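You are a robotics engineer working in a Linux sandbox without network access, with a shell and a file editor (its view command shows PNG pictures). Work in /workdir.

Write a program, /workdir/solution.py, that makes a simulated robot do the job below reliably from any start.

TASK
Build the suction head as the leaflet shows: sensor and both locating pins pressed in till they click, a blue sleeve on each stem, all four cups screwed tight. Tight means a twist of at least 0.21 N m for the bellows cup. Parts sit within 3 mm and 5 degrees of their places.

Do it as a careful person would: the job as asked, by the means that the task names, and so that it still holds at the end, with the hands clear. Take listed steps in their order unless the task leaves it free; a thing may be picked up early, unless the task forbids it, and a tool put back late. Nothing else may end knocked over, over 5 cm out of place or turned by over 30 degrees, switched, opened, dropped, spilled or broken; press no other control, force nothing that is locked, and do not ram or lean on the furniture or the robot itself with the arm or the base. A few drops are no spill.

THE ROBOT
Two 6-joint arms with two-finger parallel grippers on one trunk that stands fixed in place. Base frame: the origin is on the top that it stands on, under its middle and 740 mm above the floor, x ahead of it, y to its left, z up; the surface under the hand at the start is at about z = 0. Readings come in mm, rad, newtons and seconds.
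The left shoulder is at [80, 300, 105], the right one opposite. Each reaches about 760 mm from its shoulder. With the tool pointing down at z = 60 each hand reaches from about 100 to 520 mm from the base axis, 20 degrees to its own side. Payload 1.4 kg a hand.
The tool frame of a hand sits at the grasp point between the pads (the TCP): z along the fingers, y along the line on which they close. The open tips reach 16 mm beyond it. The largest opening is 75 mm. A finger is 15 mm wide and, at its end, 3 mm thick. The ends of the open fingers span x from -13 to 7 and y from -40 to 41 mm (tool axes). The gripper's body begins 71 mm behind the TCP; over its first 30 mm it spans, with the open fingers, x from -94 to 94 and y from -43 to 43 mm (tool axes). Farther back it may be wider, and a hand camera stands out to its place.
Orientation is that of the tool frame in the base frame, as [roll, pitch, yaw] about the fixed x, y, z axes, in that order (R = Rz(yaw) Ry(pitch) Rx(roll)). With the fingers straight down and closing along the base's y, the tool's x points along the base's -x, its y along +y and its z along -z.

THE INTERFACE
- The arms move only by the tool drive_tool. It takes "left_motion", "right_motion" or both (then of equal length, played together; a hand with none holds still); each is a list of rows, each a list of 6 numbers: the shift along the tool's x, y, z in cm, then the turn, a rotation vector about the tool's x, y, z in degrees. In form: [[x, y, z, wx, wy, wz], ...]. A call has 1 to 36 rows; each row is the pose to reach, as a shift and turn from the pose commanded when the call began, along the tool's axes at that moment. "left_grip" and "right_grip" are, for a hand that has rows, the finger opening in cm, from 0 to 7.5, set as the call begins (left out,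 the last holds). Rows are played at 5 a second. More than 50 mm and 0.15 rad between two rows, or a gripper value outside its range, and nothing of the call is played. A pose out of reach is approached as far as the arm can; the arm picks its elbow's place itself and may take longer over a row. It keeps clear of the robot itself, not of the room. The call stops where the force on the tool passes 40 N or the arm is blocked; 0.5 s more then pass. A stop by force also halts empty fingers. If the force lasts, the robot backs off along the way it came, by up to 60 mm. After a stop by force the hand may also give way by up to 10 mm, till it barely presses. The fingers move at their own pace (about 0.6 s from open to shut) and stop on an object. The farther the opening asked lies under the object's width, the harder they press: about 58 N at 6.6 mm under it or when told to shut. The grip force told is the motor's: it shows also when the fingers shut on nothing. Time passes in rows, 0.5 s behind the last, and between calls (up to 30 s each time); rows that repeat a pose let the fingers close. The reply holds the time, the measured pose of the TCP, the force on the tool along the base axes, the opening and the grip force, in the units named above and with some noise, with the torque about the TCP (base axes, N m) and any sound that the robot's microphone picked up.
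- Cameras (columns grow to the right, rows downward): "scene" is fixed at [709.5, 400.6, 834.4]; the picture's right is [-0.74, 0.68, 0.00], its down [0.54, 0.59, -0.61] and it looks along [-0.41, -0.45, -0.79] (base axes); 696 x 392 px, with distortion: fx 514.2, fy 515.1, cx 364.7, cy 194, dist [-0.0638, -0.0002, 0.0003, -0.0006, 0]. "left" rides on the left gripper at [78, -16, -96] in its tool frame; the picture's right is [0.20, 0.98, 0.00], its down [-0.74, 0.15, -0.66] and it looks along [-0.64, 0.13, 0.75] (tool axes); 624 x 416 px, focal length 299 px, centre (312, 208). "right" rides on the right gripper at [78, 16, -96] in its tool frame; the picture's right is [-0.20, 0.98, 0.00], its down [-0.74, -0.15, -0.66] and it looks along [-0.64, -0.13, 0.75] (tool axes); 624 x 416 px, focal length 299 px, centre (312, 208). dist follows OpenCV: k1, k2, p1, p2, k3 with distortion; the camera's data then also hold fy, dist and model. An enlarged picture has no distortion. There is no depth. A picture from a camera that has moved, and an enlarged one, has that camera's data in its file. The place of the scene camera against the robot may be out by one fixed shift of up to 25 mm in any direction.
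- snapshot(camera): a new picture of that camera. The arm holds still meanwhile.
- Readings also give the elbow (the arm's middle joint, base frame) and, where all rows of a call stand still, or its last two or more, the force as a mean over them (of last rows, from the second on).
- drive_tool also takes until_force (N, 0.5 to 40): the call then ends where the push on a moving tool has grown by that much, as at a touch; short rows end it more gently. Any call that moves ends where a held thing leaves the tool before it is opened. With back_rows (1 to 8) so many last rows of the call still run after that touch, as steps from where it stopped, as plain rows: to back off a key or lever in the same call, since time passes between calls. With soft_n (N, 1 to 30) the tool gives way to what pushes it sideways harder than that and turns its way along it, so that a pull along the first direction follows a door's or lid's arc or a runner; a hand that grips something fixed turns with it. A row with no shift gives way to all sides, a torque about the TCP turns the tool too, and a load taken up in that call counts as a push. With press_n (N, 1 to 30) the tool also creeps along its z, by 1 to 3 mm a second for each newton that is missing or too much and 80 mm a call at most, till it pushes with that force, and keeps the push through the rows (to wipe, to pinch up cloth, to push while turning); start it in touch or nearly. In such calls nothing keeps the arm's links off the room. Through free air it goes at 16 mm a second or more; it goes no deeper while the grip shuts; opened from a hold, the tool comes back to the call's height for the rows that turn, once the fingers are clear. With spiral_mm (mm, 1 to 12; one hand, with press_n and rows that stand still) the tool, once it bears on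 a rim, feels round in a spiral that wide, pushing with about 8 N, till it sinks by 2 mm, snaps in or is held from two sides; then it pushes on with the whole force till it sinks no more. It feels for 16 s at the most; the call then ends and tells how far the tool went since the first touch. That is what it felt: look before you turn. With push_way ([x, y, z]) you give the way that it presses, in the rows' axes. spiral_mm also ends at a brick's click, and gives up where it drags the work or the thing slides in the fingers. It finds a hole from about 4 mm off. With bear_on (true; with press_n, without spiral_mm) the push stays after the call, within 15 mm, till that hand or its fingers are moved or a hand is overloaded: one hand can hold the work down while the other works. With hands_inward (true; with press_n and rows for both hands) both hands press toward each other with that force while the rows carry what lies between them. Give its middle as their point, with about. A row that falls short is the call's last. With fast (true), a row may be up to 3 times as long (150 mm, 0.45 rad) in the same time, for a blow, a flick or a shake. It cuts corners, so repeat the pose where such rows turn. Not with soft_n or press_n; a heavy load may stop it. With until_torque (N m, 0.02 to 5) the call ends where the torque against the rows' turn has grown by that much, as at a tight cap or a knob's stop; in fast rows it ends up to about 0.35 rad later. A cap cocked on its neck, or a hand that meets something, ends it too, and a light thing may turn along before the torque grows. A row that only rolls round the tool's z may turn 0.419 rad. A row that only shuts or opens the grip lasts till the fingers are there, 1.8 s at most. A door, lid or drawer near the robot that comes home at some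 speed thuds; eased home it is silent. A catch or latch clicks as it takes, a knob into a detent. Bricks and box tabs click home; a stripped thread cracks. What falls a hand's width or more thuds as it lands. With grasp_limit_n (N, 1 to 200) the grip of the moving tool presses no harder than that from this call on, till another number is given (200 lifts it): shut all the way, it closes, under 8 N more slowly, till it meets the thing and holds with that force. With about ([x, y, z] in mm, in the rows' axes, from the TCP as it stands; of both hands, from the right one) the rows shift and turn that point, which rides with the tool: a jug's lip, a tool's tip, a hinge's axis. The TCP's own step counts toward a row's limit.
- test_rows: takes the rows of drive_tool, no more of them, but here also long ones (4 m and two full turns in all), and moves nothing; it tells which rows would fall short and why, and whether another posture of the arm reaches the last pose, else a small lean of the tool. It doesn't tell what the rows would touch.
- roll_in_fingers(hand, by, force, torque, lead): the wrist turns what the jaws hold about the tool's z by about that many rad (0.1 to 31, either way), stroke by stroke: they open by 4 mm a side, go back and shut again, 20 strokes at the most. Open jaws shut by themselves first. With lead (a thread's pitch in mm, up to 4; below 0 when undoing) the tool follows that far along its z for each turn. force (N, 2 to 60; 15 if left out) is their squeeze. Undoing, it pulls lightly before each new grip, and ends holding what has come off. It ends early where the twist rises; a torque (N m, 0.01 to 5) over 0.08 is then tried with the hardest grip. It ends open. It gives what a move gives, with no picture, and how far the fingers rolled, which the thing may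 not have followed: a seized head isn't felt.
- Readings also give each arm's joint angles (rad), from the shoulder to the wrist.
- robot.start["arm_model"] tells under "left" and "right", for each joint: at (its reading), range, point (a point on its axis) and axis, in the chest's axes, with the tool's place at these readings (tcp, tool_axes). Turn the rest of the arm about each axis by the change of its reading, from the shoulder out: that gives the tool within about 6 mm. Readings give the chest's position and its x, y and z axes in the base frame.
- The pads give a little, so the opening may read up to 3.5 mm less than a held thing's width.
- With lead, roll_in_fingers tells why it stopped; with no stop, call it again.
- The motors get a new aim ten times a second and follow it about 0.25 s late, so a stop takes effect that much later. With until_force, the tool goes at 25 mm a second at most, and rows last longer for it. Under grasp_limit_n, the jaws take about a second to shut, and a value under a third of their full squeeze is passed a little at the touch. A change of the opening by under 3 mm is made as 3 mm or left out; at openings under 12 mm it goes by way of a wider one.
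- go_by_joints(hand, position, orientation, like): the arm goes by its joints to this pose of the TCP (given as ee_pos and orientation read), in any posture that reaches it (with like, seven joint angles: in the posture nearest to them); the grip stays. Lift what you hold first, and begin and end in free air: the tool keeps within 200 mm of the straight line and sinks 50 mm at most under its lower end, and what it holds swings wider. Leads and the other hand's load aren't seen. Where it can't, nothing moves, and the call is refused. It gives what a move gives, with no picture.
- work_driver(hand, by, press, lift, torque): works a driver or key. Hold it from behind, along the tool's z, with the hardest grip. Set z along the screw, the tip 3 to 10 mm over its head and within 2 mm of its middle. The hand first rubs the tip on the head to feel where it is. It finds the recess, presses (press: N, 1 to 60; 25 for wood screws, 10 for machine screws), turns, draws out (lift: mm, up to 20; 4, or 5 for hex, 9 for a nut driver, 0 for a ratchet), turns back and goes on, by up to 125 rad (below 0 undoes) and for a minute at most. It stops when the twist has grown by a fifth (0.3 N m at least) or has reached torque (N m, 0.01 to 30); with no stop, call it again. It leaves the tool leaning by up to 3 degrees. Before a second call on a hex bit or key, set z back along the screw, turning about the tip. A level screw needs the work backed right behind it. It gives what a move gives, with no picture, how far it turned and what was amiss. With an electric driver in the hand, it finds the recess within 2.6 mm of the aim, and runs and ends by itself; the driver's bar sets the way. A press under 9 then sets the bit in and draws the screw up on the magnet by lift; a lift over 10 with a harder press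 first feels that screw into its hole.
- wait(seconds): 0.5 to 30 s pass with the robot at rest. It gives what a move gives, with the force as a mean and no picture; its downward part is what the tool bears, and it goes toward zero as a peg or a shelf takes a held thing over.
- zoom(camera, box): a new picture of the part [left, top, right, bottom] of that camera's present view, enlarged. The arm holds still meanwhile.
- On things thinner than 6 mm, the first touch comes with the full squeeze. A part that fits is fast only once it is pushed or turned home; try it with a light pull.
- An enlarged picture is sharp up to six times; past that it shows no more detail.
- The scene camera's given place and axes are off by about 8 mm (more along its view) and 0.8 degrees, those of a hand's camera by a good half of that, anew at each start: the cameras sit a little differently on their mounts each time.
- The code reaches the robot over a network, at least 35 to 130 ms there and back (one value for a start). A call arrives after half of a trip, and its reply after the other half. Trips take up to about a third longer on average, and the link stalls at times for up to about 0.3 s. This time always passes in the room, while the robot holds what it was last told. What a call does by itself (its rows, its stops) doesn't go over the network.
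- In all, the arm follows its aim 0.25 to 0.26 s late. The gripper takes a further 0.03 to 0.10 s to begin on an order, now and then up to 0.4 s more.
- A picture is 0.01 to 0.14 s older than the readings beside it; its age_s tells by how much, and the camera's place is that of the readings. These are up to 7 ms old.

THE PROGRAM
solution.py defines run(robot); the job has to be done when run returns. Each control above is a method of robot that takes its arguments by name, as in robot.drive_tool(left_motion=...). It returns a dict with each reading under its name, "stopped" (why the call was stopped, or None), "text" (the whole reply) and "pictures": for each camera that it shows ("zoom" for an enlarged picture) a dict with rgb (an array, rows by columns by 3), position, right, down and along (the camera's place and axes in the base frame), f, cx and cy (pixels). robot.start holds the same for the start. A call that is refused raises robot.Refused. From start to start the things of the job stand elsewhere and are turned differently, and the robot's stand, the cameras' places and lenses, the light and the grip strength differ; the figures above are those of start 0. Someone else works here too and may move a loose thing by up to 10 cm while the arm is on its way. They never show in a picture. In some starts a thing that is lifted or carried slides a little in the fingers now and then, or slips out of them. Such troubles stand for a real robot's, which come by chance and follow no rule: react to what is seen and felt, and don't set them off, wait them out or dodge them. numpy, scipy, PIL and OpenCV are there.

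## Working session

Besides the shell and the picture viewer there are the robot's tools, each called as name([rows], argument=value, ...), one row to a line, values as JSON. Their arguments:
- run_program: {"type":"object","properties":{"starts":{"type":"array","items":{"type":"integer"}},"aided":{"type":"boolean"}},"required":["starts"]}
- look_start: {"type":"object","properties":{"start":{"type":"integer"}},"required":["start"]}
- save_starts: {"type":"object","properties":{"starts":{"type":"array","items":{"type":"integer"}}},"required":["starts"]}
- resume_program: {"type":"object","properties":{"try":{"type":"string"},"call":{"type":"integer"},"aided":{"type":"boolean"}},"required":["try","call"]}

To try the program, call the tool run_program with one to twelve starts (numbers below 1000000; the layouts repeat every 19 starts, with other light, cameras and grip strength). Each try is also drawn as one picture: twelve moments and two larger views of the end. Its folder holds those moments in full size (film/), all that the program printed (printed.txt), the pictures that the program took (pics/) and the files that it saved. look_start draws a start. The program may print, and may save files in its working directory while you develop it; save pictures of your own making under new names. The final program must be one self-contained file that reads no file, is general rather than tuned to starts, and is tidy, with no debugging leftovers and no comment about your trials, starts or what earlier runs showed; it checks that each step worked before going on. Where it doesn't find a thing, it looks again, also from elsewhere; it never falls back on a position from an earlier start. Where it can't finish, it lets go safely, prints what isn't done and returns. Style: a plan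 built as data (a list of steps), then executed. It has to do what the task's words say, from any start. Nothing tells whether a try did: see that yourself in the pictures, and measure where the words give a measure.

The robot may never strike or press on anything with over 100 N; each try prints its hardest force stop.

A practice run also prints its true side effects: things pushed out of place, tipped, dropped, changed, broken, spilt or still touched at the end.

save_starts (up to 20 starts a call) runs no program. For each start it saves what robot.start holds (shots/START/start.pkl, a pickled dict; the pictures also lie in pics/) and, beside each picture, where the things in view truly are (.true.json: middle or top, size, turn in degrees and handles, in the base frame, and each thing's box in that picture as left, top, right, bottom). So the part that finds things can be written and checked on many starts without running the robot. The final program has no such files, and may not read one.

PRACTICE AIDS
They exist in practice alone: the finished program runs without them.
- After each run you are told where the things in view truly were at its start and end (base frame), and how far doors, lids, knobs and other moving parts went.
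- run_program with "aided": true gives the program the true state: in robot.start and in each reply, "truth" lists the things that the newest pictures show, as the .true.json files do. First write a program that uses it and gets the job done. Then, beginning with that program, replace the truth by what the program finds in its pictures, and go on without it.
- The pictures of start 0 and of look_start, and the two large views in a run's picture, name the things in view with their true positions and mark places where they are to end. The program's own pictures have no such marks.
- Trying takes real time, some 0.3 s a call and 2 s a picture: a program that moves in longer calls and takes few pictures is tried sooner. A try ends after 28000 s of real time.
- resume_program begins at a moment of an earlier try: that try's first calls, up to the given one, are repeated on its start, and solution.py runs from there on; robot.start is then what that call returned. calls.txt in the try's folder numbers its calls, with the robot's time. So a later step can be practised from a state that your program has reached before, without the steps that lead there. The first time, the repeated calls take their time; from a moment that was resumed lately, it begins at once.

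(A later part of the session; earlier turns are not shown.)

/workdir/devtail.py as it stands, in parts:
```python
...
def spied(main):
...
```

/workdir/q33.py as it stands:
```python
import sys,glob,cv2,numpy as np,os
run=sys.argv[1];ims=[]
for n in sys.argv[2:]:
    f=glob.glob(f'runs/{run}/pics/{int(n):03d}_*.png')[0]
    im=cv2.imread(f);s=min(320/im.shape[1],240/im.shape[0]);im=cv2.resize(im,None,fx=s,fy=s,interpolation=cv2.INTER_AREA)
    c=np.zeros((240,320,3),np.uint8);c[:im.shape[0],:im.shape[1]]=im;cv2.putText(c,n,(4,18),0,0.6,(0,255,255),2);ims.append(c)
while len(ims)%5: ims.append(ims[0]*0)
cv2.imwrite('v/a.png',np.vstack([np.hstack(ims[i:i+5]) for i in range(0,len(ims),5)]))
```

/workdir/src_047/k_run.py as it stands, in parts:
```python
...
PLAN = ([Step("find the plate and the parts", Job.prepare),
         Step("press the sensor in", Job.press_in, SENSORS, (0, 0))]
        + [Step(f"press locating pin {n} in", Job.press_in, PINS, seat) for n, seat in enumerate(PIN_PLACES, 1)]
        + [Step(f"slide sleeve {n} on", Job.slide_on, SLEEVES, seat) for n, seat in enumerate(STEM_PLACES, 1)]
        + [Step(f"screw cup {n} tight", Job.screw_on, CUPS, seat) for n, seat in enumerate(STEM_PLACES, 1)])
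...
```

```bash
cd /workdir && ls runs/055_start472/pics | head -30; head -c 2500 runs/055_start472/calls.txt; ls runs/055_start472/pics | grep scene | grep png | head -40
```

```text
000_left.json
000_left.png
000_right.json
000_right.png
000_scene.json
000_scene.png
001_scene.json
001_scene.png
005_scene.json
005_scene.png
006_left.json
006_left.png
007_right.json
007_right.png
010_right.json
010_right.png
013_right.json
013_right.png
016_right.json
016_right.png
019_right.json
019_right.png
022_right.json
022_right.png
024_right.json
024_right.png
031_scene.json
031_scene.png
032_zoom.json
032_zoom.png
1 0.1 s snapshot
2 4.3 s drive_tool
3 8.1 s drive_tool
4 8.1 s snapshot
5 8.2 s snapshot
6 8.3 s snapshot
7 19.5 s drive_tool
8 19.6 s snapshot
9 24.7 s drive_tool
10 24.8 s snapshot
11 31.5 s drive_tool
12 31.5 s snapshot
13 36.5 s drive_tool
14 36.5 s snapshot
15 44.1 s drive_tool
16 44.1 s snapshot
17 47.0 s drive_tool
18 47.0 s snapshot
19 48.4 s drive_tool
20 49.4 s drive_tool
21 50.3 s drive_tool
22 55.1 s drive_tool
23 55.2 s snapshot
24 55.2 s zoom
25 55.3 s snapshot
26 60.3 s drive_tool
27 60.3 s snapshot
28 64.1 s drive_tool
29 64.2 s snapshot
30 64.2 s zoom
31 68.2 s drive_tool
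32 68.3 s snapshot
33 68.5 s snapshot
34 68.7 s zoom
35 69.5 s zoom
36 70.4 s zoom
37 75.3 s drive_tool
38 75.4 s snapshot
39 75.6 s zoom
40 77.3 s snapshot
41 77.5 s zoom
42 78.4 s zoom
43 79.2 s zoom
44 86.3 s drive_tool
45 86.3 s snapshot
46 86.5 s zoom
47 87.4 s snapshot
48 87.6 s zoom
49 88.3 s zoom
50 89.2 s zoom
51 96.5 s drive_tool
52 96.6 s snapshot
53 96.8 s snapshot
54 101.4 s drive_tool
55 101.4 s snapshot
56 101.6 s snapshot
57 101.8 s zoom
58 103.0 s zoom
59 103.9 s zoom
60 111.5 s drive_tool
61 111.5 s snapshot
62 111.7 s snapshot
63 119.5 s drive_tool
64 119.6 s snapshot
65 119.8 s zoom
66 121.4 s zoom
67 123.0 s zoom
68 124.5 s snapshot
69 124.7 s zoom
70 126.1 s zoom
71 127.9 s zoom
72 133.0 s drive_tool
73 133.1 s snapshot
74 133.1 s zoom
75 133.9 s snapshot
76 134.0 s zoom
77 135.3 s snapshot
78 135.4 s zoom
79 138.2 s drive_tool
80 138.3 s snapshot
81 138.3 s zoom
82 139.2 s snapshot
83 139.3 s zoom
84 140.6 s snapshot
85 140.6 s zoom
86 141.4 s snapshot
87 146.5 s drive_tool
88 146.6 s snapshot
89 146.7 s snapshot
90 146.9 s zoom
91 147.4 s zoom
92 148.0 s zoom
93 152.3 s drive_tool
94 152.4 s snapshot
95 152.5 s zoom
96 153.7 s snapshot
97 153.9 s zoom
98 154.5 s zoom
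99 155.0 s zoom
100 161.8 s drive_tool
101 161.8 s snapshot
102 162.0 s zoom
103 163.3 s snapshot
104 163.6 s zoom
105 164.1 s zoom
106 164.8 s zoom
107 171.9 s drive_tool
108 171.9 s snapshot
109 172.1 s snapshot
110 176.7 s drive_tool
111 176.7 s snapshot
112 176.9 s zoom
113 177.8 s zoom
114 179.0 s snapshot
115 179.2 s zoom
116 180.0 s zoom
117 180.7 s zoom
118 188.0 s drive_tool
119 188.1 s snapshot
120 188.2 s snapshot
121 196.0 s drive_tool
122 196.1 s snapshot
123 196.2 s zoom
124 197.6 s zoom
125 198.8 s zoom
126 200.2 s snapshot
127 200.4 s zoom
128 201.7 s zoom
129 203.2 s zoom
130 208.4 s drive_tool
131 208.5 s snapshot
132 208.7 s zoom
133 209.5 s zoom
134 210.4 s snapshot000_scene.png
001_scene.png
005_scene.png
031_scene.png
033_scene.png
043_scene.png
051_scene.png
059_scene.png
066_scene.png
069_scene.png
076_scene.png
083_scene.png
1021_scene.png
103_scene.png
106_scene.png
1102_scene.png
113_scene.png
121_scene.png
127_scene.png
132_scene.png
138_scene.png
145_scene.png
153_scene.png
158_scene.png
166_scene.png
172_scene.png
175_scene.png
185_scene.png
197_scene.png
204_scene.png
250_scene.png
257_scene.png
262_scene.png
266_scene.png
273_scene.png
279_scene.png
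288_scene.png
297_scene.png
306_scene.png
312_scene.png
```

look_start(start=472)

```text
t: 0.0
left_ee_pos: [297.3, 243.8, 137.9]
left_orientation: [-3.141, -0.019, 3.14]
left_contact_force: [-0.4, 0.4, -0.1]
left_wrist_torque: [0.01, 0.03, 0.01]
left_width: 74.9
left_grip_force: 0.0
left_joint angles: [0.195, 0.073, 0.0, 1.703, 1.384, 1.566, 0.194]
left_elbow: [98.1, 292.0, 368.0]
right_ee_pos: [188.4, -628.6, 118.7]
right_orientation: [-3.131, -0.003, 3.136]
right_contact_force: [-0.1, -0.3, 0.2]
right_wrist_torque: [0.02, -0.02, 0.02]
right_width: 74.9
right_grip_force: 0.1
right_joint angles: [-1.084, 0.379, 0.0, 1.4, 1.356, 1.58, -1.08]
right_elbow: [114.9, -403.8, 350.0]
chest position: [0.2, 0.2, 105.0]
chest axes: [[1.0, 0.0, 0.0], [0.0, 1.0, 0.0], [0.0, 0.0, 1.0]]
pictures: runs/060_start472/pics/000_scene.png, runs/060_start472/pics/000_right.png, runs/060_start472/pics/000_left.png
```

View /workdir/runs/060_start472/pics/000_scene.png

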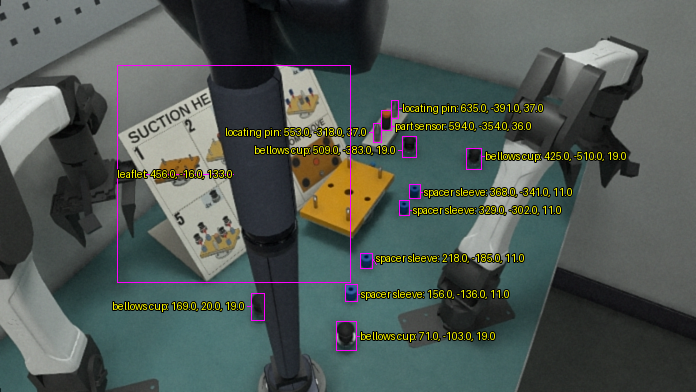

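```bash
cd /workdir && ls runs/055_start472/pics | grep png | grep -v zoom | sort -n | head -150 | tr '\n' ' '; cat dv.py; cat dv6.py; cat dv7.py; cat build.py
```

```text
000_left.png 000_right.png 000_scene.png 001_scene.png 005_scene.png 006_left.png 007_right.png 010_right.png 013_right.png 016_right.png 019_right.png 022_right.png 024_right.png 031_scene.png 033_scene.png 035_right.png 038_right.png 042_right.png 043_scene.png 049_right.png 051_scene.png 057_right.png 059_scene.png 065_right.png 066_scene.png 068_right.png 069_scene.png 075_right.png 076_scene.png 079_right.png 083_scene.png 089_right.png 091_right.png 093_right.png 096_right.png 098_right.png 100_right.png 103_scene.png 105_right.png 106_scene.png 111_right.png 113_scene.png 118_right.png 121_scene.png 126_right.png 127_scene.png 129_right.png 132_scene.png 137_right.png 138_scene.png 140_right.png 145_scene.png 150_right.png 153_scene.png 155_right.png 158_scene.png 163_right.png 166_scene.png 168_right.png 172_scene.png 174_right.png 175_scene.png 181_right.png 185_scene.png 191_right.png 193_right.png 196_right.png 197_scene.png 201_right.png 204_scene.png 209_right.png 211_right.png 213_right.png 216_right.png 218_right.png 220_right.png 223_right.png 225_right.png 227_right.png 231_right.png 233_right.png 236_right.png 238_right.png 241_right.png 243_right.png 247_right.png 250_scene.png 253_right.png 257_scene.png 261_right.png 262_scene.png 265_right.png 266_scene.png 270_left.png 273_scene.png 275_left.png 278_right.png 279_scene.png 284_right.png 288_scene.png 293_right.png 297_scene.png 302_right.png 306_scene.png 309_right.png 312_scene.png 317_right.png 319_right.png 322_right.png 324_right.png 327_right.png 329_right.png 334_right.png 335_scene.png 337_right.png 341_scene.png 346_right.png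 349_scene.png 351_right.png 352_scene.png 354_right.png 356_scene.png 358_right.png 359_scene.png 363_right.png 365_scene.png 367_right.png 368_scene.png 370_right.png 374_scene.png 379_right.png 381_scene.png 384_right.png 387_scene.png 392_right.png 393_scene.png 396_right.png 397_scene.png 400_right.png 401_scene.png 404_scene.png 406_right.png 407_scene.png 412_right.png 416_scene.png 421_right.png 425_scene.png 430_right.png 433_scene.png 435_right.png run=spied(run)
QUIET[0]=True
QUIET[0]=True
del PLAN[1:]
run=spied(run)
QUIET[0]=True
del PLAN[4:]
SEEN=set()
_press=Job.press_until_click;_enter=Job.enter
def press(self,arm,step,mouth):
    if step.key not in SEEN and step.seat!=(0,42):
        SEEN.add(step.key)
        for f in (2,6): self.lower(arm,mouth,12,f)
        if not self.has_clicked(): raise Setback('test: does not click')
        return
    return _press(self,arm,step,mouth)
def enter(self,step):
    if step.seat==(0,42) and step.key not in SEEN:
        SEEN.add(step.key)
        arm=self.fetch(step);mouth=self.line_up(arm,step,4.5);self.lower(arm,mouth,5.0,force=1.0)
        return arm,mouth
    return _enter(self,step)
Job.press_until_click=press;Job.enter=enter
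run=spied(run)
import glob,sys
src=''.join(open(f).read() for f in sorted(glob.glob('/workdir/src/*.py')))
if sys.argv[1:]==['final']: src=''.join(l for l in src.splitlines(True) if '#DEV' not in l)
else: src+=open('/workdir/devtail.py').read()+''.join(open(f).read() for f in sys.argv[1:])
open('/workdir/solution.py','w').write(src)
```

```bash
cd /workdir && cat > dv8.py <<'E'
QUIET[0]=True
del PLAN[2:]
run=spied(run)
E
python build.py dv8.py; cat devtail.py
```

```text
import time,pickle,traceback
np.set_printoptions(precision=2, suppress=True, linewidth=200)
DUMP={};LOG=[];SHOWN=[0];QUIET=[False];CALLS=[0]
def log(*a,show=None):
    s=' '.join(f'{x:.2f}' if isinstance(x,(float,np.floating)) else str(x) for x in a)
    if show is not None:
        views,shape,fit=show;SHOWN[0]+=1;s+=f' #{SHOWN[0]}';ims=[]
        for v in views:
            im=cv2.resize((255*(v.rgb/255.)**.7).astype(np.uint8),None,fx=1.5,fy=1.5,interpolation=cv2.INTER_CUBIC)
            P,T=shape.edges(inverse(fit.place)[:3,3]);px,n,ok=v.outline(fit.place,P,T)
            for u,k in zip((px+.5)*1.5-.5,ok):
                if abs(u).max()<5000: cv2.circle(im,(int(u[0]*16),int(u[1]*16)),8,(0,255,0) if k else (255,0,0),-1,cv2.LINE_AA,4)
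            ims.append(im)
        cv2.imwrite(f'f{SHOWN[0]:03}.jpg',np.hstack(ims)[...,::-1],[1,85])
    LOG.append(f'[{CALLS[0]}] '+s)
    if not QUIET[0] or s.startswith(('SETBACK','lost','!')): print(s[:150])
class Spy:
    def __init__(s,r): s.r=r;s.start=r.start;s.Refused=r.Refused;s.rec=[]
    def __getattr__(s,n):
        def f(**k):
            CALLS[0]+=1;o=getattr(s.r,n)(**k);s.rec.append((n,k,o));return o
        return f
def spied(main):
    def run(robot):
        spy=Spy(robot);t0=time.process_time()
        try: main(spy)
        except Exception: print(traceback.format_exc()[-900:]);LOG.append(traceback.format_exc())
        print('cpu',round(time.process_time()-t0),'calls',CALLS[0])
        open('log.txt','w').write('\n'.join(LOG));pickle.dump((robot.start,spy.rec),open('rec.pkl','wb'));pickle.dump(DUMP,open('dump.pkl','wb'))
    return run
```

run_program(starts=[472])

```text
start 472: the program ran to its end; ended at 218 s after 132 calls; force stops 0; side effects: none; picture: runs/061_start472/film.png
truly, at the start (base frame, mm): spacer sleeve middle [218.0, -185.0, 11.0], turned -41.0 degrees; spacer sleeve middle [156.0, -136.0, 11.0], turned -82.0 degrees; spacer sleeve middle [329.0, -302.0, 11.0], turned -56.0 degrees; spacer sleeve middle [368.0, -341.0, 11.0], turned -34.0 degrees; bellows cup middle [71.0, -103.0, 19.0], turned -111.0 degrees; bellows cup middle [169.0, 20.0, 19.0], turned -126.0 degrees; bellows cup middle [425.0, -510.0, 19.0], turned -168.0 degrees; bellows cup middle [509.0, -383.0, 19.0], turned -165.0 degrees; locating pin middle [553.0, -318.0, 37.0], turned -132.0 degrees; locating pin middle [635.0, -391.0, 37.0], turned -132.0 degrees; part sensor middle [594.0, -354.0, 36.0], turned -132.0 degrees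; leaflet middle [456.0, -16.0, 133.0], turned -57.0 degrees
truly, at the end (base frame, mm): spacer sleeve middle [218.0, -185.0, 11.0], turned -41.0 degrees; spacer sleeve middle [156.0, -136.0, 11.0], turned -82.0 degrees; spacer sleeve middle [329.0, -302.0, 11.0], turned -56.0 degrees; spacer sleeve middle [368.0, -341.0, 11.0], turned -34.0 degrees; bellows cup middle [71.0, -103.0, 19.0], turned -111.0 degrees; bellows cup middle [169.0, 20.0, 19.0], turned -126.0 degrees; bellows cup middle [425.0, -510.0, 19.0], turned -168.0 degrees; bellows cup middle [509.0, -383.0, 19.0], turned -165.0 degrees; locating pin middle [553.0, -318.0, 37.0], turned -132.0 degrees; locating pin middle [635.0, -391.0, 37.0], turned -132.0 degrees; part sensor middle [359.0, -192.0, 74.0], turned -92.0 degrees; leaflet middle [456.0, -16.0, 133.0], turned -57.0 degrees; pin holder middle [594.0, -354.0, 10.0], turned -42.0 degrees
The suction head is built.
cpu 54 calls 132
```

```bash
cd /workdir && head -60 runs/061_start472/log.txt | cut -c1-170; python q33.py 055_start472 1 5 7 24 31 33 35 36 38 42 43 49 57 65 68 75 79 89 91 93
```

```text
[1] found 0.94 0.60 [ 362. -186.] -45.00 [466. -12.] -58.50
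[1] leaflet 0.72 [463.2   -9.92] -57.99 355 #1
[6] found 0.94 0.61 [ 362. -186.] -45.00 [466. -12.] -58.50
[6] found 0.94 0.61 [ 362. -186.] -45.00 [466. -12.] -58.50
[6] found 0.94 0.61 [ 362. -186.] -45.00 [466. -12.] -58.50
[6] leaflet 0.72 [463.22  -9.87] -57.98 364 #2
[6] leaflet 0.74 [463.22  -9.87] -57.98 73 #3
[6] leaflet 0.00 [463.22  -9.87] -57.98 0 #4
[8]   plate [ 2.1  -2.7   0.81] [ 0.91 -1.83  2.54] 0.88 430 #5
[8] leaflet 0.74 [451.1  -11.89] -54.82 200 #6
[10]   plate [-1.06 -0.31  0.69] [ 0.24  0.08 -0.06] 0.88 433 #7
[10] leaflet 0.78 [452.52 -11.16] -55.41 208 #8
[12]   plate [-1.07  0.99 -0.01] [-0.67 -0.41 -0.11] 0.89 526 #9
[12] leaflet 0.98 [454.45 -15.04] -56.00 190 #10
[14]   plate [ 0.69 -1.73  0.44] [-0.37  0.04 -0.27] 0.93 363 #11
[14] leaflet 0.68 [454.45 -15.04] -56.00 175 #12
[16]   plate [ 0.31  0.39 -0.38] [0.11 0.04 0.04] 0.86 408 #13
[16] leaflet 0.85 [455.94 -15.4 ] -56.83 220 #14
[18] leaflet 0.87 [455.77 -16.9 ] -56.67 246 #15
[24] scene 0.94 [-4. -8.] [ 15.51 -11.31  -3.04] [-0.69 -0.32 -1.02] 0.88 307 #16
[25] leaflet 0.87 [454.24 -16.13] -56.79 468 #17
[26]  lookout right [ 301.3  -136.45   10.  ] 0.61
[28] recognised cup [ 436. -519.    0.] [ 427. -508.    1.] [(0.84, 196, 0, 0), (0.4, 86, 0, 180), (0.32, 70, 92, 90)] #18
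[29] recognised cup [ 451. -540.    0.] [ 451. -536.    1.] [(0.35, 75, 0, 180), (0.25, 50, 133, 90), (0.24, 56, 0, 0)] #19
[30] recognised cup [ 475. -564.    0.] [ 473. -561.   -0.] [(0.22, 47, 0, 180), (0.21, 35, 318, 90), (0.2, 33, 303, 90)] #20
[33]   part cup [ 427.25 -508.17    0.52] 0.00 [-1.17 -0.79  1.11 -0.  ] 0.73 324 #21
[34]  lookout right [ 301.3  -136.45   10.  ] 0.61
[37] recognised cup [ 49. -33.   0.] [ 26. -43.  -0.] [(0.35, 57, 113, 90), (0.28, 45, 121, 90), (0.24, 45, 136, 90)] #22
[38]  lookout right [ 414.43 -135.41   10.  ] 0.61
[41] recognised cup [ 49. -33.   0.] [ 27. -43.  -0.] [(0.35, 57, 113, 90), (0.3, 48, 120, 90), (0.25, 43, 305, 90)] #23
[42]  lookout right [ 415.47 -248.54   10.  ] 0.38
[45] recognised cup [ 109. -384.    0.] [ 127. -380.    0.] [(0.14, 26, 148, 90), (0.14, 25, 155, 90), (0.13, 21, 330, 90)] #24
[46] recognised cup [ 49. -33.   0.] [ 27. -43.  -0.] [(0.34, 55, 113, 90), (0.3, 48, 121, 90), (0.28, 48, 15, 90)] #25
[47] recognised cup [ 508. -681.    0.] [ 495. -655.   -0.] [(0.25, 42, 52, 90), (0.18, 31, 238, 90), (0.17, 29, 239, 90)] #26
[48]  lookout right [ 472.04 -248.02   10.  ] 0.20
[50] recognised cup [ 541. -293.   20.] [ 566. -312.   19.] [(0.31, 49, 247, 90), (0.28, 48, 63, 90), (0.27, 41, 91, 90)] #27
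[52] recognised cup [ 169. -405.    0.] [ 150. -385.   -0.] [(0.14, 23, 336, 90), (0.11, 18, 73, 90), (0.09, 15, 32, 90)] #28
[53] recognised cup [ 109. -378.    0.] [ 114. -366.   -0.] [(0.12, 18, 0, 180), (0.11, 18, 72, 90), (0.11, 18, 337, 90)] #29
[54] recognised cup [ 721. -450.    0.] [ 722. -463.    0.] [(0.16, 24, 342, 90), (0.16, 28, 252, 90), (0.14, 23, 71, 90)] #30
[55]  lookout right [328.28   5.23  10.  ] 0.20
[57] recognised cup [178.  27.   0.] [166.  19.   1.] [(0.32, 55, 0, 0), (0.24, 39, 101, 90), (0.22, 35, 80, 90)] #31
[58] recognised cup [166.  48.   0.] [161.  43.   0.] [(0.25, 40, 102, 90), (0.24, 39, 96, 90), (0.21, 34, 80, 90)] #32
[60]  lookout right [ 556.63 -218.96   10.  ] 0.18
[62] recognised cup [ 520. -323.   20.] [ 545. -323.   20.] [(0.35, 68, 97, 90), (0.32, 61, 266, 90), (0.3, 64, 319, 90)] #33
[63] recognised cup [ 541. -296.   20.] [ 565. -309.   21.] [(0.29, 50, 83, 90), (0.29, 52, 51, 90), (0.28, 46, 349, 90)] #34
[64] recognised cup [ 541. -335.   20.] [ 550. -328.   22.] [(0.38, 64, 276, 90), (0.32, 62, 47, 90), (0.32, 73, 139, 90)] #35
[66] recognised cup [ 541. -287.   20.] [ 549. -310.   20.] [(0.36, 66, 321, 90), (0.35, 67, 64, 90), (0.33, 73, 174, 90)] #36
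[67] recognised cup [ 535. -338.   20.] [ 561. -348.   20.] [(0.39, 68, 251, 90), (0.36, 70, 71, 90), (0.35, 77, 102, 90)] #37
[68] recognised cup [ 166. -405.    0.] [ 169. -394.   -0.] [(0.13, 21, 337, 90), (0.09, 15, 324, 90), (0.09, 15, 274, 90)] #38
[69]  lookout right [ 557.15 -275.52   10.  ] 0.15
[71] recognised cup [ 517. -323.   20.] [ 542. -321.   21.] [(0.29, 57, 77, 90), (0.29, 65, 139, 90), (0.28, 61, 53, 90)] #39
[73] recognised cup [ 535. -338.   20.] [ 560. -315.   20.] [(0.39, 65, 229, 90), (0.36, 65, 89, 90), (0.34, 59, 320, 90)] #40
[74] recognised cup [ 109. -381.    0.] [ 129. -376.    0.] [(0.16, 29, 152, 90), (0.16, 25, 67, 90), (0.15, 24, 63, 90)] #41
[75] recognised cup [ 694. -489.    0.] [ 674. -474.   -0.] [(0.1, 17, 245, 90), (0.08, 14, 247, 90), (0.03, 6, 170, 90)] #42
[76]  lookout right [271.2   61.27  10.  ] 0.12
[80]   part cup [166.39  17.51   0.  ] 0.00 [-0.03  0.98  1.1  -0.  ] 0.79 333 #43
[80] plate [ 358.39 -192.49   58.  ] -44.47 11
[81] leaflet 0.87 [453.97 -16.01] -56.81 263 #44
[81] sensor right [ 592. -350.    8.] lean 28 tip 0 slant 0 heading -17 cost 6.55
[84]   holder [-4.45  1.74  1.88 -0.04] 0.79 255 #45Traceback (most recent call last):
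  File "/workdir/q33.py", line 4, in <module>
    f=glob.glob(f'runs/{run}/pics/{int(n):03d}_*.png')[0]
      ~~~~~~~~~~~~~~~~~~~~~~~~~~~~~~~~~~~~~~~~~~~~~~~~^^^
IndexError: list index out of range
```

View /workdir/v/a.png

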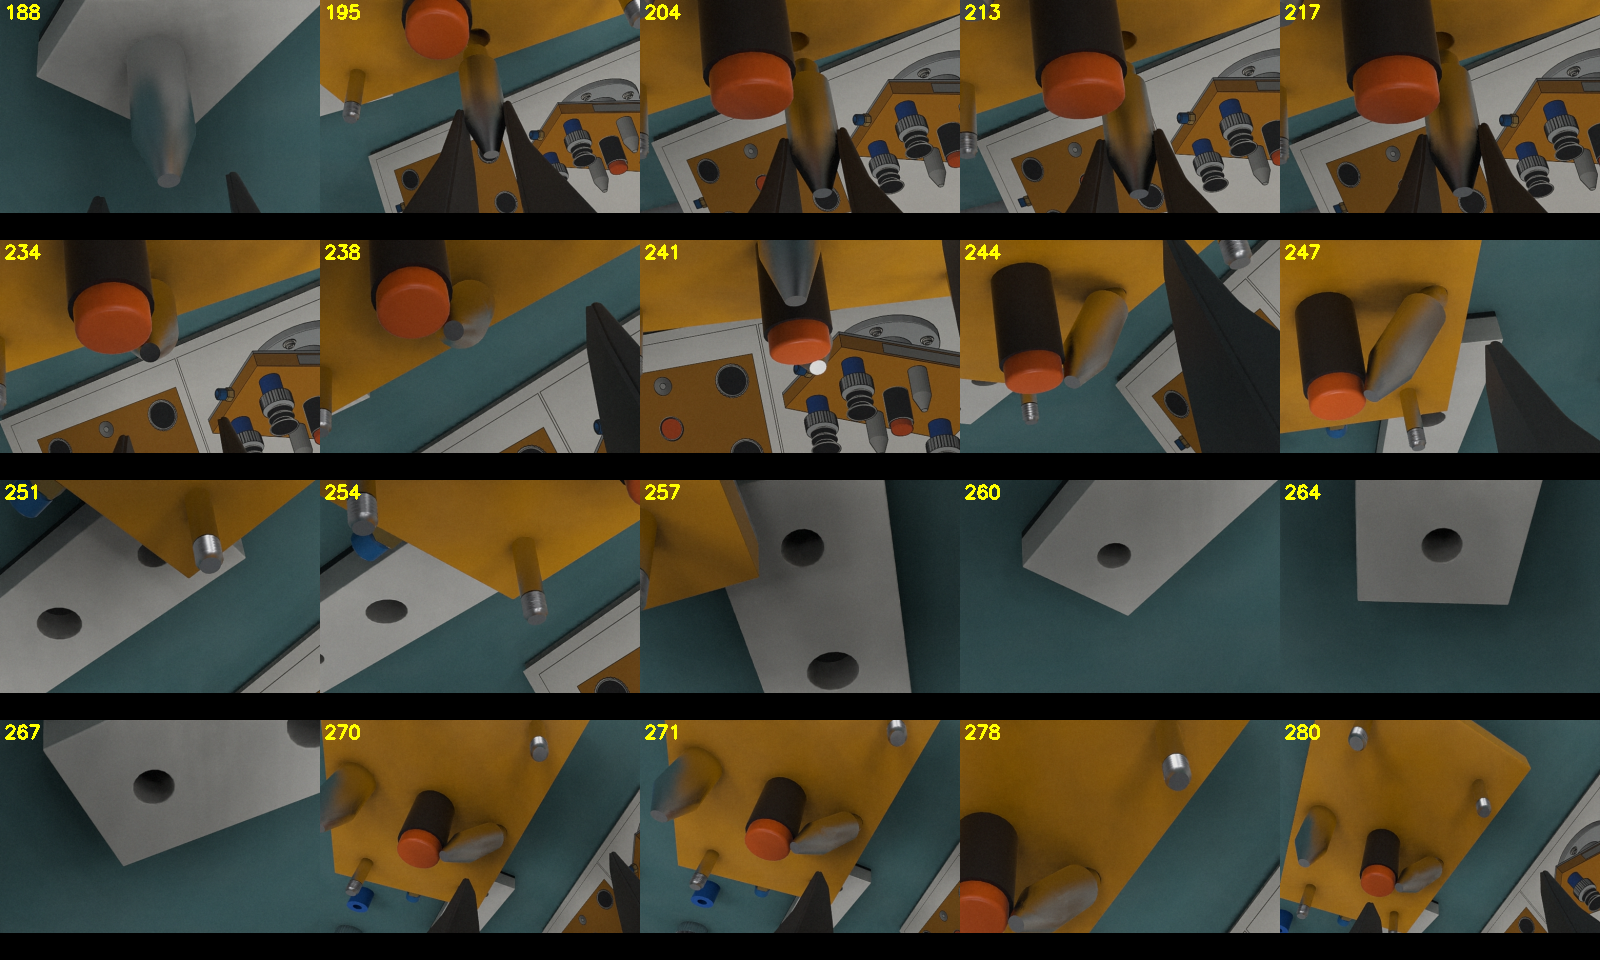

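```bash
cd /workdir && python q33.py 055_start472 1 5 7 24 31 33 35 38 42 43 49 57 65 68 75 79 89 91 93 96
```

```text
(no output)
```

View /workdir/v/a.png

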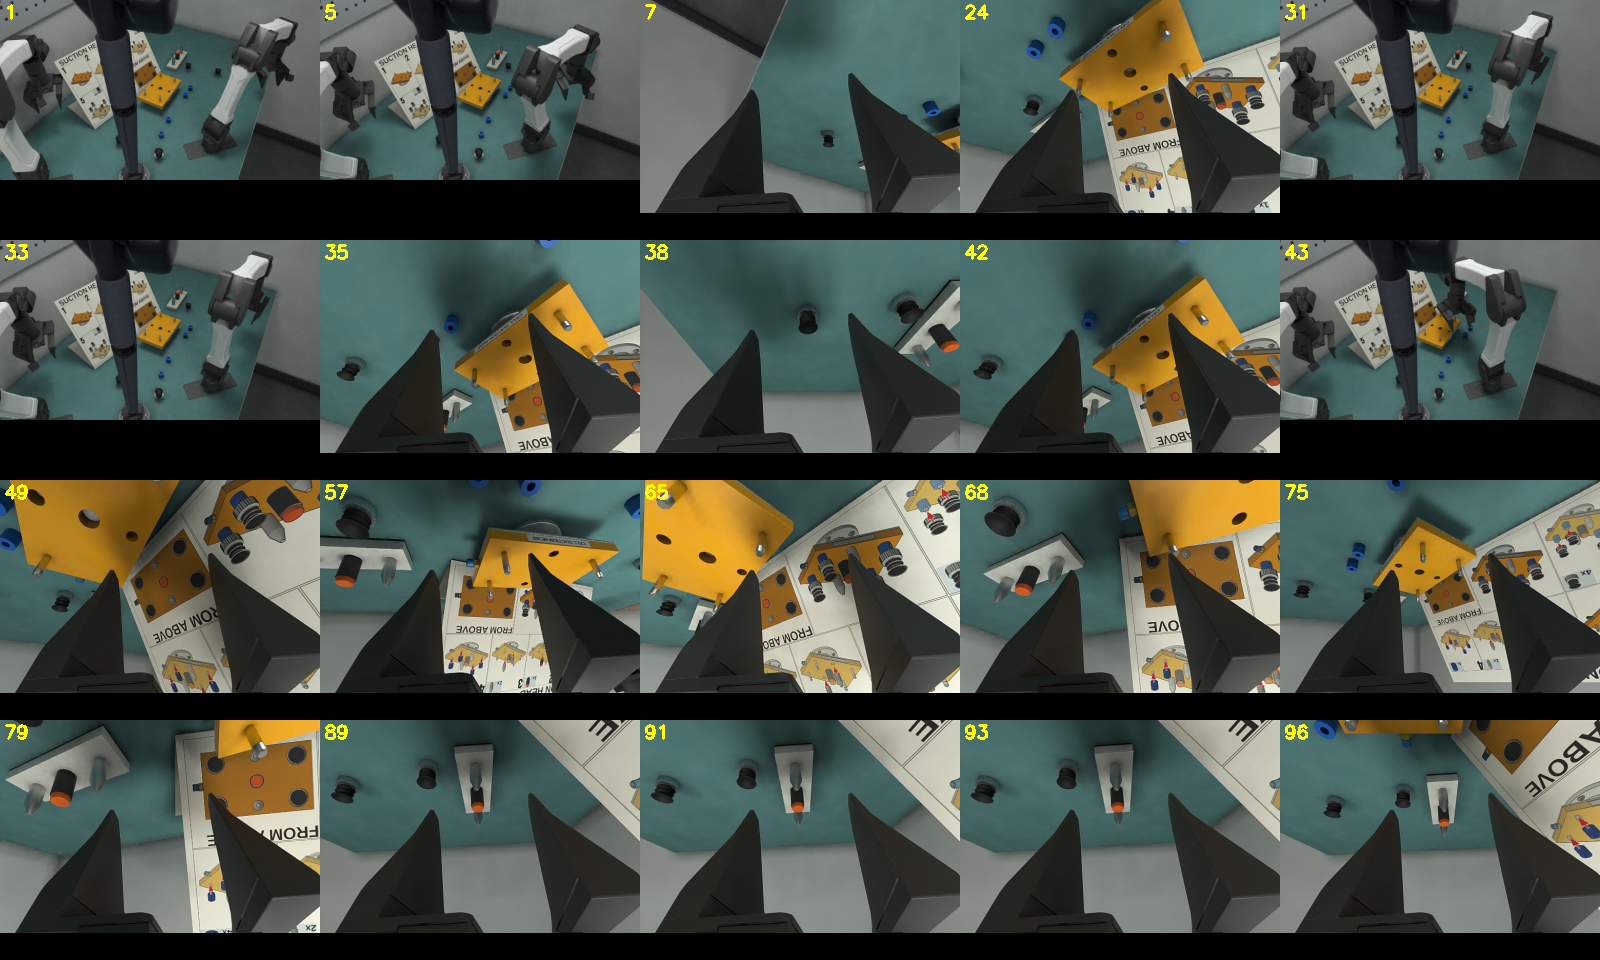

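```bash
cd /workdir && cat dev.py; cat runs/055_start472/pics/031_scene.json | head -50 | tr -d '\n ' | cut -c1-900; echo; cat src/d_vision.py
```

```text
import glob,pickle,json,sys
for f in sorted(glob.glob('/workdir/src/*.py')): exec(compile(open(f).read(),f,'exec'),globals())
from mont import mont
DUMP={}
def log(*a,show=None): pass
np.set_printoptions(precision=2, suppress=True, linewidth=200)
def load(run): return {e['tag']:e for e in pickle.load(open(f'/workdir/runs/{run}/log.pkl','rb'))}
def overlay(view,items,sc=2,gamma=.7,crop=None):
    im=cv2.resize((255*(view.rgb/255.)**gamma).astype(np.uint8),None,fx=sc,fy=sc,interpolation=cv2.INTER_CUBIC);allp=[]
    for shape,place in items:
        P,T=shape.edges(inverse(place)[:3,3]);px,n,ok=view.outline(place,P,T);allp.append(px[ok])
        for u,k in zip((px+.5)*sc-.5,ok):
            if abs(u).max()<5000: cv2.circle(im,(int(u[0]*16),int(u[1]*16)),10,(0,255,0) if k else (255,0,0),-1,cv2.LINE_AA,4)
    if crop:
        a=np.vstack(allp);c=((a.min(0)+a.max(0))/2*sc).astype(int) if len(a) else np.array([0,0]);im=cv2.getRectSubPix(im,(crop,crop),(float(c[0]),float(c[1])))
    return im
def tp(r,h): return pose(r[h+'_ee_pos'],Rotation.from_euler('xyz',r[h+'_orientation']).as_matrix())
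def block(v,M,w):
    for hl in Fingers(w).hulls(): v.block(apply(v.camera@inverse(M),hl),2*v.f/299)
def dimfit(items,D,make,free,iters=4,sc=.7):
    # items: dicts views, place_of, x, prior, spread, shows ; make(D)->shape ; finite differences need equal point counts, so use curve distance
    from scipy.spatial import cKDTree
    D=np.array(D,float);free=list(free)
    for it in range(iters):
        H=np.zeros((len(free),)*2);g=np.zeros(len(free));shares=[]
        for I in items:
            mk=I.get('make',make)
            f=fit_edges(I['views'],mk(D),I['place_of'],I['x'],I['prior'],I['spread'],(4,3,2) if it<2 else (2.5,2),I.get('shows'));I['x']=f.x;I['fit']=f;shares.append(f.share)
            eye=inverse(f.place)[:3,3];P,T=mk(D).edges(eye)
            if I.get('shows'): k=I['shows'](apply(f.place,P));P,T=P[k],T[k]
            dP=[]
            for j in free:
                D2=D.copy();D2[j]+=1e-3;Q,_=mk(D2).edges(eye);d,i=cKDTree(Q).query(P);dP.append(np.where(d[:,None]<.01,(Q[i]-P)/1e-3,0))
            A=[];b=[];w=[]
            for v in I['views']:
                px,n,ok=v.outline(f.place,P,T)
                if not ok.any():continue
                gap,st=v.nearest_edges(px[ok],n[ok],(4 if it<2 else 2)*(1.5 if v.f>400 else 1))
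                Jx=np.einsum('ni,nik->nk',n[ok],jacobian(lambda y:v.pixels(apply(I['place_of'](y),P[ok])),f.x)[1])
                Jd=np.stack([((v.pixels(apply(f.place,P[ok]+1e-3*d[ok]))-px[ok])*n[ok]).sum(1)/1e-3 for d in dP],1)
                A.append(np.c_[Jd,Jx]);b.append(gap);w.append(st**2/(st**2+9)/(1+(gap/(sc*(3 if it<2 else 1.3)))**2)**2/.36)
            A,b,w=np.vstack(A),np.concatenate(b),np.concatenate(w);n=len(free)
            HH=A.T@(w[:,None]*A);gg=A.T@(w*b);S=np.diag(1/np.square(I['spread']));HH[n:,n:]+=S;gg[n:]+=S@(I['prior']-f.x)
            K=HH[:n,n:]@np.linalg.inv(HH[n:,n:]);H+=HH[:n,:n]-K@HH[n:,:n];g+=gg[:n]-K@gg[n:]
        D[free]+=np.linalg.solve(H+np.eye(len(free)),g)
    print('dims',D,'sd',np.sqrt(np.diag(np.linalg.inv(H+np.eye(len(free))))),'shares',np.round(shares,2));return D
{"position":[-369.2,19.6,756.3],"right":[-0.3078,-0.9515,0.0],"down":[-0.6461,0.209,-0.7341],"along":[0.6984,-0.2259,-0.6791],"f":514.2,"cx":364.7,"cy":194.0,"fy":515.1,"dist":[-0.0638,-0.0002,0.0003,-0.0006,0],"model":"radial","age_s":0.121}



# ---------------------------------------------------------------- pictures

def picture_from(robot, camera, box=None):
    if box is None:
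        return robot.snapshot(camera=camera)["pictures"][camera]
    return robot.zoom(camera=camera, box=box)["pictures"]["zoom"]


class View:
    """One picture with its camera's data. Points are in the camera's frame unless named as room points."""

    def __init__(self, picture):
        self.rgb = np.ascontiguousarray(picture["rgb"][..., :3])
        self.f, self.centre = picture["f"], np.array([picture["cx"], picture["cy"]]) - 0.5
        if picture.get("dist") is not None:
            lens = np.array([[self.f, 0, self.centre[0]],
                             [0, picture.get("fy", self.f), self.centre[1]], [0, 0, 1]])
            ideal = np.array([[self.f, 0, self.centre[0]], [0, self.f, self.centre[1]], [0, 0, 1]])
            self.rgb = cv2.undistort(self.rgb, lens, np.array(picture["dist"], float), None, ideal)
        u, _, v = np.linalg.svd(np.array([picture["right"], picture["down"], picture["along"]]).T)
        self.told = self.camera = pose(picture["position"], u @ v)
        self.size = np.array(self.rgb.shape[1::-1])
        self.smooth = cv2.GaussianBlur(self.rgb.astype(np.float32), (0, 0), 0.9)
        self.slopes = None
        self.blocked = np.zeros(self.rgb.shape[:2], np.uint8)

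    def ratio(self, upper, lower):
        """The logarithm of one colour channel over another."""
        return np.log((self.smooth[..., upper] + 8) / (self.smooth[..., lower] + 8))

    def orange(self):
        return np.clip((self.ratio(0, 2) - 0.35) / 0.5, 0, 1)

    def coarse(self, feature, shrink):
        """A smaller view that shows a feature, 0 to 1, in place of the colours."""
        size = tuple(int(v) for v in self.size // shrink)
        crop = (slice(size[1] * shrink), slice(size[0] * shrink))
        grey = cv2.resize(np.float32(feature[crop]) * 40, size, interpolation=cv2.INTER_AREA)
        cx, cy = (self.centre + 0.5) / shrink
        right, down, along, position = self.told[:3].T
        view = View(dict(rgb=np.dstack([grey] * 3), f=self.f / shrink, cx=cx, cy=cy,
                         right=right, down=down, along=along, position=position))
        view.blocked = cv2.dilate(cv2.resize(self.blocked[crop], size), np.ones((3, 3), np.uint8))
        return view

    def pixels(self, points):
        return points[..., :2] / np.maximum(points[..., 2:], 1.0) * self.f + self.centre

    def local(self, room_points):
        return apply(inverse(self.camera), room_points)

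    def sample(self, image, pixels):
        table = np.ascontiguousarray(pixels, np.float32).reshape(len(pixels), -1, 2)
        found = np.concatenate([cv2.remap(image, table[k:k + 30000], None, cv2.INTER_LINEAR,
                                          borderMode=cv2.BORDER_REPLICATE) for k in range(0, len(table), 30000)])
        return found.reshape(pixels.shape[:-1] + image.shape[2:])

    def read(self, feature, room_points):
        """The feature at the room points; 0 where they are out of view."""
        seen = self.local(room_points)
        pixels = self.pixels(seen)
        inside = ((pixels > 1) & (pixels < self.size - 2)).all(-1) & (seen[..., 2] > 40)
        return self.sample(np.float32(feature), pixels) * inside

    def is_open(self, pixels):
        """Which pixels lie in the picture and not on the robot."""
        inside = ((pixels > 3) & (pixels < self.size - 4)).all(-1)
        cell = np.clip(pixels, 0, self.size - 1).astype(int)
        return inside & (self.blocked[cell[..., 1], cell[..., 0]] == 0)

    def covered_by(self, room_points, grow=0.0):
        """Which pixels the hull of the points covers, grown by some pixels."""
        seen, mask = self.local(room_points), np.zeros_like(self.blocked)
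        if seen[:, 2].max() > 1:
            corners = cv2.convexHull(np.clip(self.pixels(seen) * 16, -2e5, 2e5).astype(np.int32))
            cv2.fillConvexPoly(mask, corners, 1, shift=4)
            cv2.polylines(mask, [corners], True, 1, max(1, int(2 * grow)), shift=4)
        return mask

    def block(self, room_points, grow=2.0):
        self.blocked |= self.covered_by(room_points, grow)

    def box_round(self, room_points, margin=12):
        """The box of the picture that shows these points."""
        pixels = self.pixels(self.local(room_points))
        half = self.size * np.clip(((np.ptp(pixels, axis=0) / 2 + margin) / self.size).max(), 0.1, 0.5)
        middle = np.clip((pixels.min(0) + pixels.max(0)) / 2, half, self.size - half)
        return [int(v) for v in (*(middle - half), *(middle + half))]

    def block_balls(self, balls, grow):
        for centre, radius in zip(self.local(balls[:, :3]), balls[:, 3] + grow):
            pixel = self.pixels(centre)
            if centre[2] > radius and np.abs(pixel).max() < 3000:
                cv2.circle(self.blocked, (int(pixel[0]), int(pixel[1])), int(self.f * radius / centre[2]), 1, -1)

    def outline(self, place, points, tangents):
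        """Pixels and normals of a shape's edges, and which of them can be seen."""
        seen = apply(place, points)
        pixels = self.pixels(seen)
        along = unit(self.pixels(apply(place, points + 0.1 * tangents)) - pixels)
        return pixels, np.c_[-along[:, 1], along[:, 0]], self.is_open(pixels) & (seen[:, 2] > 15)

    def edge_score(self, pixels, normals):
        """How plainly the picture shows edges with these normals at these pixels, 0 to 1."""
        if self.slopes is None:
            soft = cv2.GaussianBlur(self.smooth, (0, 0), 0.9)
            du, dv = (cv2.Sobel(soft, cv2.CV_32F, *order) / 8 for order in ((1, 0), (0, 1)))
            self.slopes = np.dstack([(du * du).sum(2), (du * dv).sum(2), (dv * dv).sum(2)])
        uu, uv, vv = np.moveaxis(self.sample(self.slopes, pixels), -1, 0)
        a, b = normals.T
        across = np.sqrt(np.maximum(a * a * uu + 2 * a * b * uv + b * b * vv, 0))
        along = np.sqrt(np.maximum(uu + vv - across ** 2, 0))
        return np.maximum(across - 1.5 * along, 0) / (across + 2.5)

    def nearest_edges(self, pixels, normals, reach):
        """Offsets along the normals to the colour edges within reach, and their strengths."""
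        steps = np.arange(-reach - 1, reach + 1.01, 0.5)
        across = pixels[:, None] + steps[:, None] * normals[:, None]
        sideways = np.c_[normals[:, 1], -normals[:, 0]][:, None]
        colour = sum(self.sample(self.smooth, across + k * sideways) for k in (-1.2, 0, 1.2)) / 3
        slope, steps = norm(colour[:, 2:] - colour[:, :-2]), steps[1:-1]
        peak = np.zeros(slope.shape, bool)
        peak[:, 1:-1] = (slope[:, 1:-1] >= slope[:, 2:]) & (slope[:, 1:-1] > slope[:, :-2])
        merit = peak * np.sqrt(slope) * np.exp(-0.5 * (steps / (0.7 * reach)) ** 2)
        best, row = np.clip(merit.argmax(1), 1, len(steps) - 2), np.arange(len(pixels))
        before, top, after = slope[row, best - 1], slope[row, best], slope[row, best + 1]
        fine = np.clip(0.25 * (before - after) / np.minimum(before - 2 * top + after, -1e-6), -0.5, 0.5)
        return steps[best] + fine, top * peak[row, best]


@dataclass
class Fit:
    """A shape's place, how many of its edge points the pictures show, and how many of these lie on an edge."""
    x: np.ndarray
    place: np.ndarray
    shown: int
    count: int

    @property
    def share(self):
        return self.count / max(self.shown, 1)


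def fit_edges(views, shape, place_of, x, prior, spread, reaches=(5, 3, 2, 1.5), shows=None):
    """Moves a shape until its edges lie on those of the pictures, all taken from one place.

    place_of(x) is the shape's pose in the camera's frame; x is expected at prior +- spread.
    """
    x, stiffness = np.array(x, float), np.diag(1 / np.square(spread))
    for reach in reaches:
        place = place_of(x)
        points, tangents = shape.edges(inverse(place)[:3, 3])
        if shows is not None:
            shown = shows(apply(place, points))
            points, tangents = points[shown], tangents[shown]
        rows, gaps, strengths = [np.zeros((0, len(x)))], [[]], [[]]
        for view in views:
            pixels, normals, shown = view.outline(place, points, tangents)
            if shown.any():
                gap, strength = view.nearest_edges(pixels[shown], normals[shown], reach)
                slope = jacobian(lambda y: view.pixels(apply(place_of(y), points[shown])), x)[1]
                rows.append(np.einsum("ni,nik->nk", normals[shown], slope))
                gaps.append(gap)
                strengths.append(strength)
        rows, gaps, strengths = np.vstack(rows), np.concatenate(gaps), np.concatenate(strengths)
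        trust = strengths ** 2 / (strengths ** 2 + 3.0 ** 2)
        step = np.zeros(len(x))
        for scale in (1.0, 0.6, 0.4, 0.3, 0.3):
            weight = trust / (1 + ((gaps - rows @ step) / (scale * reach)) ** 2) ** 2 / 0.6 ** 2
            information = rows.T @ (weight[:, None] * rows)
            step = np.linalg.solve(information + stiffness, rows.T @ (weight * gaps) + stiffness @ (prior - x))
        x += step
    met = (np.abs(gaps - rows @ step) < 0.8) & (strengths > 1.5)
    return Fit(x, place_of(x), len(met), int(met.sum()))


def grid(*spans):
    """All combinations of steps; a span is (half range, step), or 0 for none."""
    steps = [np.arange(-int(s[0] / s[1]), int(s[0] / s[1]) + 1) * s[1] if s else [0.0] for s in spans]
    return np.stack(np.meshgrid(*steps), -1).reshape(-1, len(spans))


def find_edges(views, shape, place_of, prior, spread, trials, reaches=(4, 3, 2, 1.5), shows=None, keep=3):
    """Like fit_edges, but begins at the most promising of many trial offsets from the prior."""
    view, prior, place = views[0], np.array(prior, float), place_of(np.array(prior, float))
    points, tangents = shape.edges(inverse(place)[:3, 3])
    _, normals, shown = view.outline(place, points, tangents)
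    if shows is not None:
        shown &= shows(apply(place, points))
    chosen = np.flatnonzero(shown)[::1 + shown.sum() // 250]
    starts = [prior]
    if len(chosen) > 10:
        pixels, slope = jacobian(lambda x: view.pixels(apply(place_of(x), points[chosen])), prior)
        moved = pixels + np.einsum("nik,tk->tni", slope, trials)
        score = view.edge_score(moved, normals[chosen]).mean(1)
        score -= 0.003 * np.sum((trials / spread) ** 2, 1)
        starts = []
        while len(starts) < keep and score.max() > -1:
            best = score.argmax()
            starts.append(prior + trials[best])
            score[np.abs(moved[:, ::8] - moved[best, ::8]).max((1, 2)) < 4] = -9
    fits = [fit_edges(views, shape, place_of, x, prior, spread, reaches, shows) for x in starts]
    return max(fits, key=lambda f: f.share - 0.003 * np.sum(((f.x - prior) / spread) ** 2))
```

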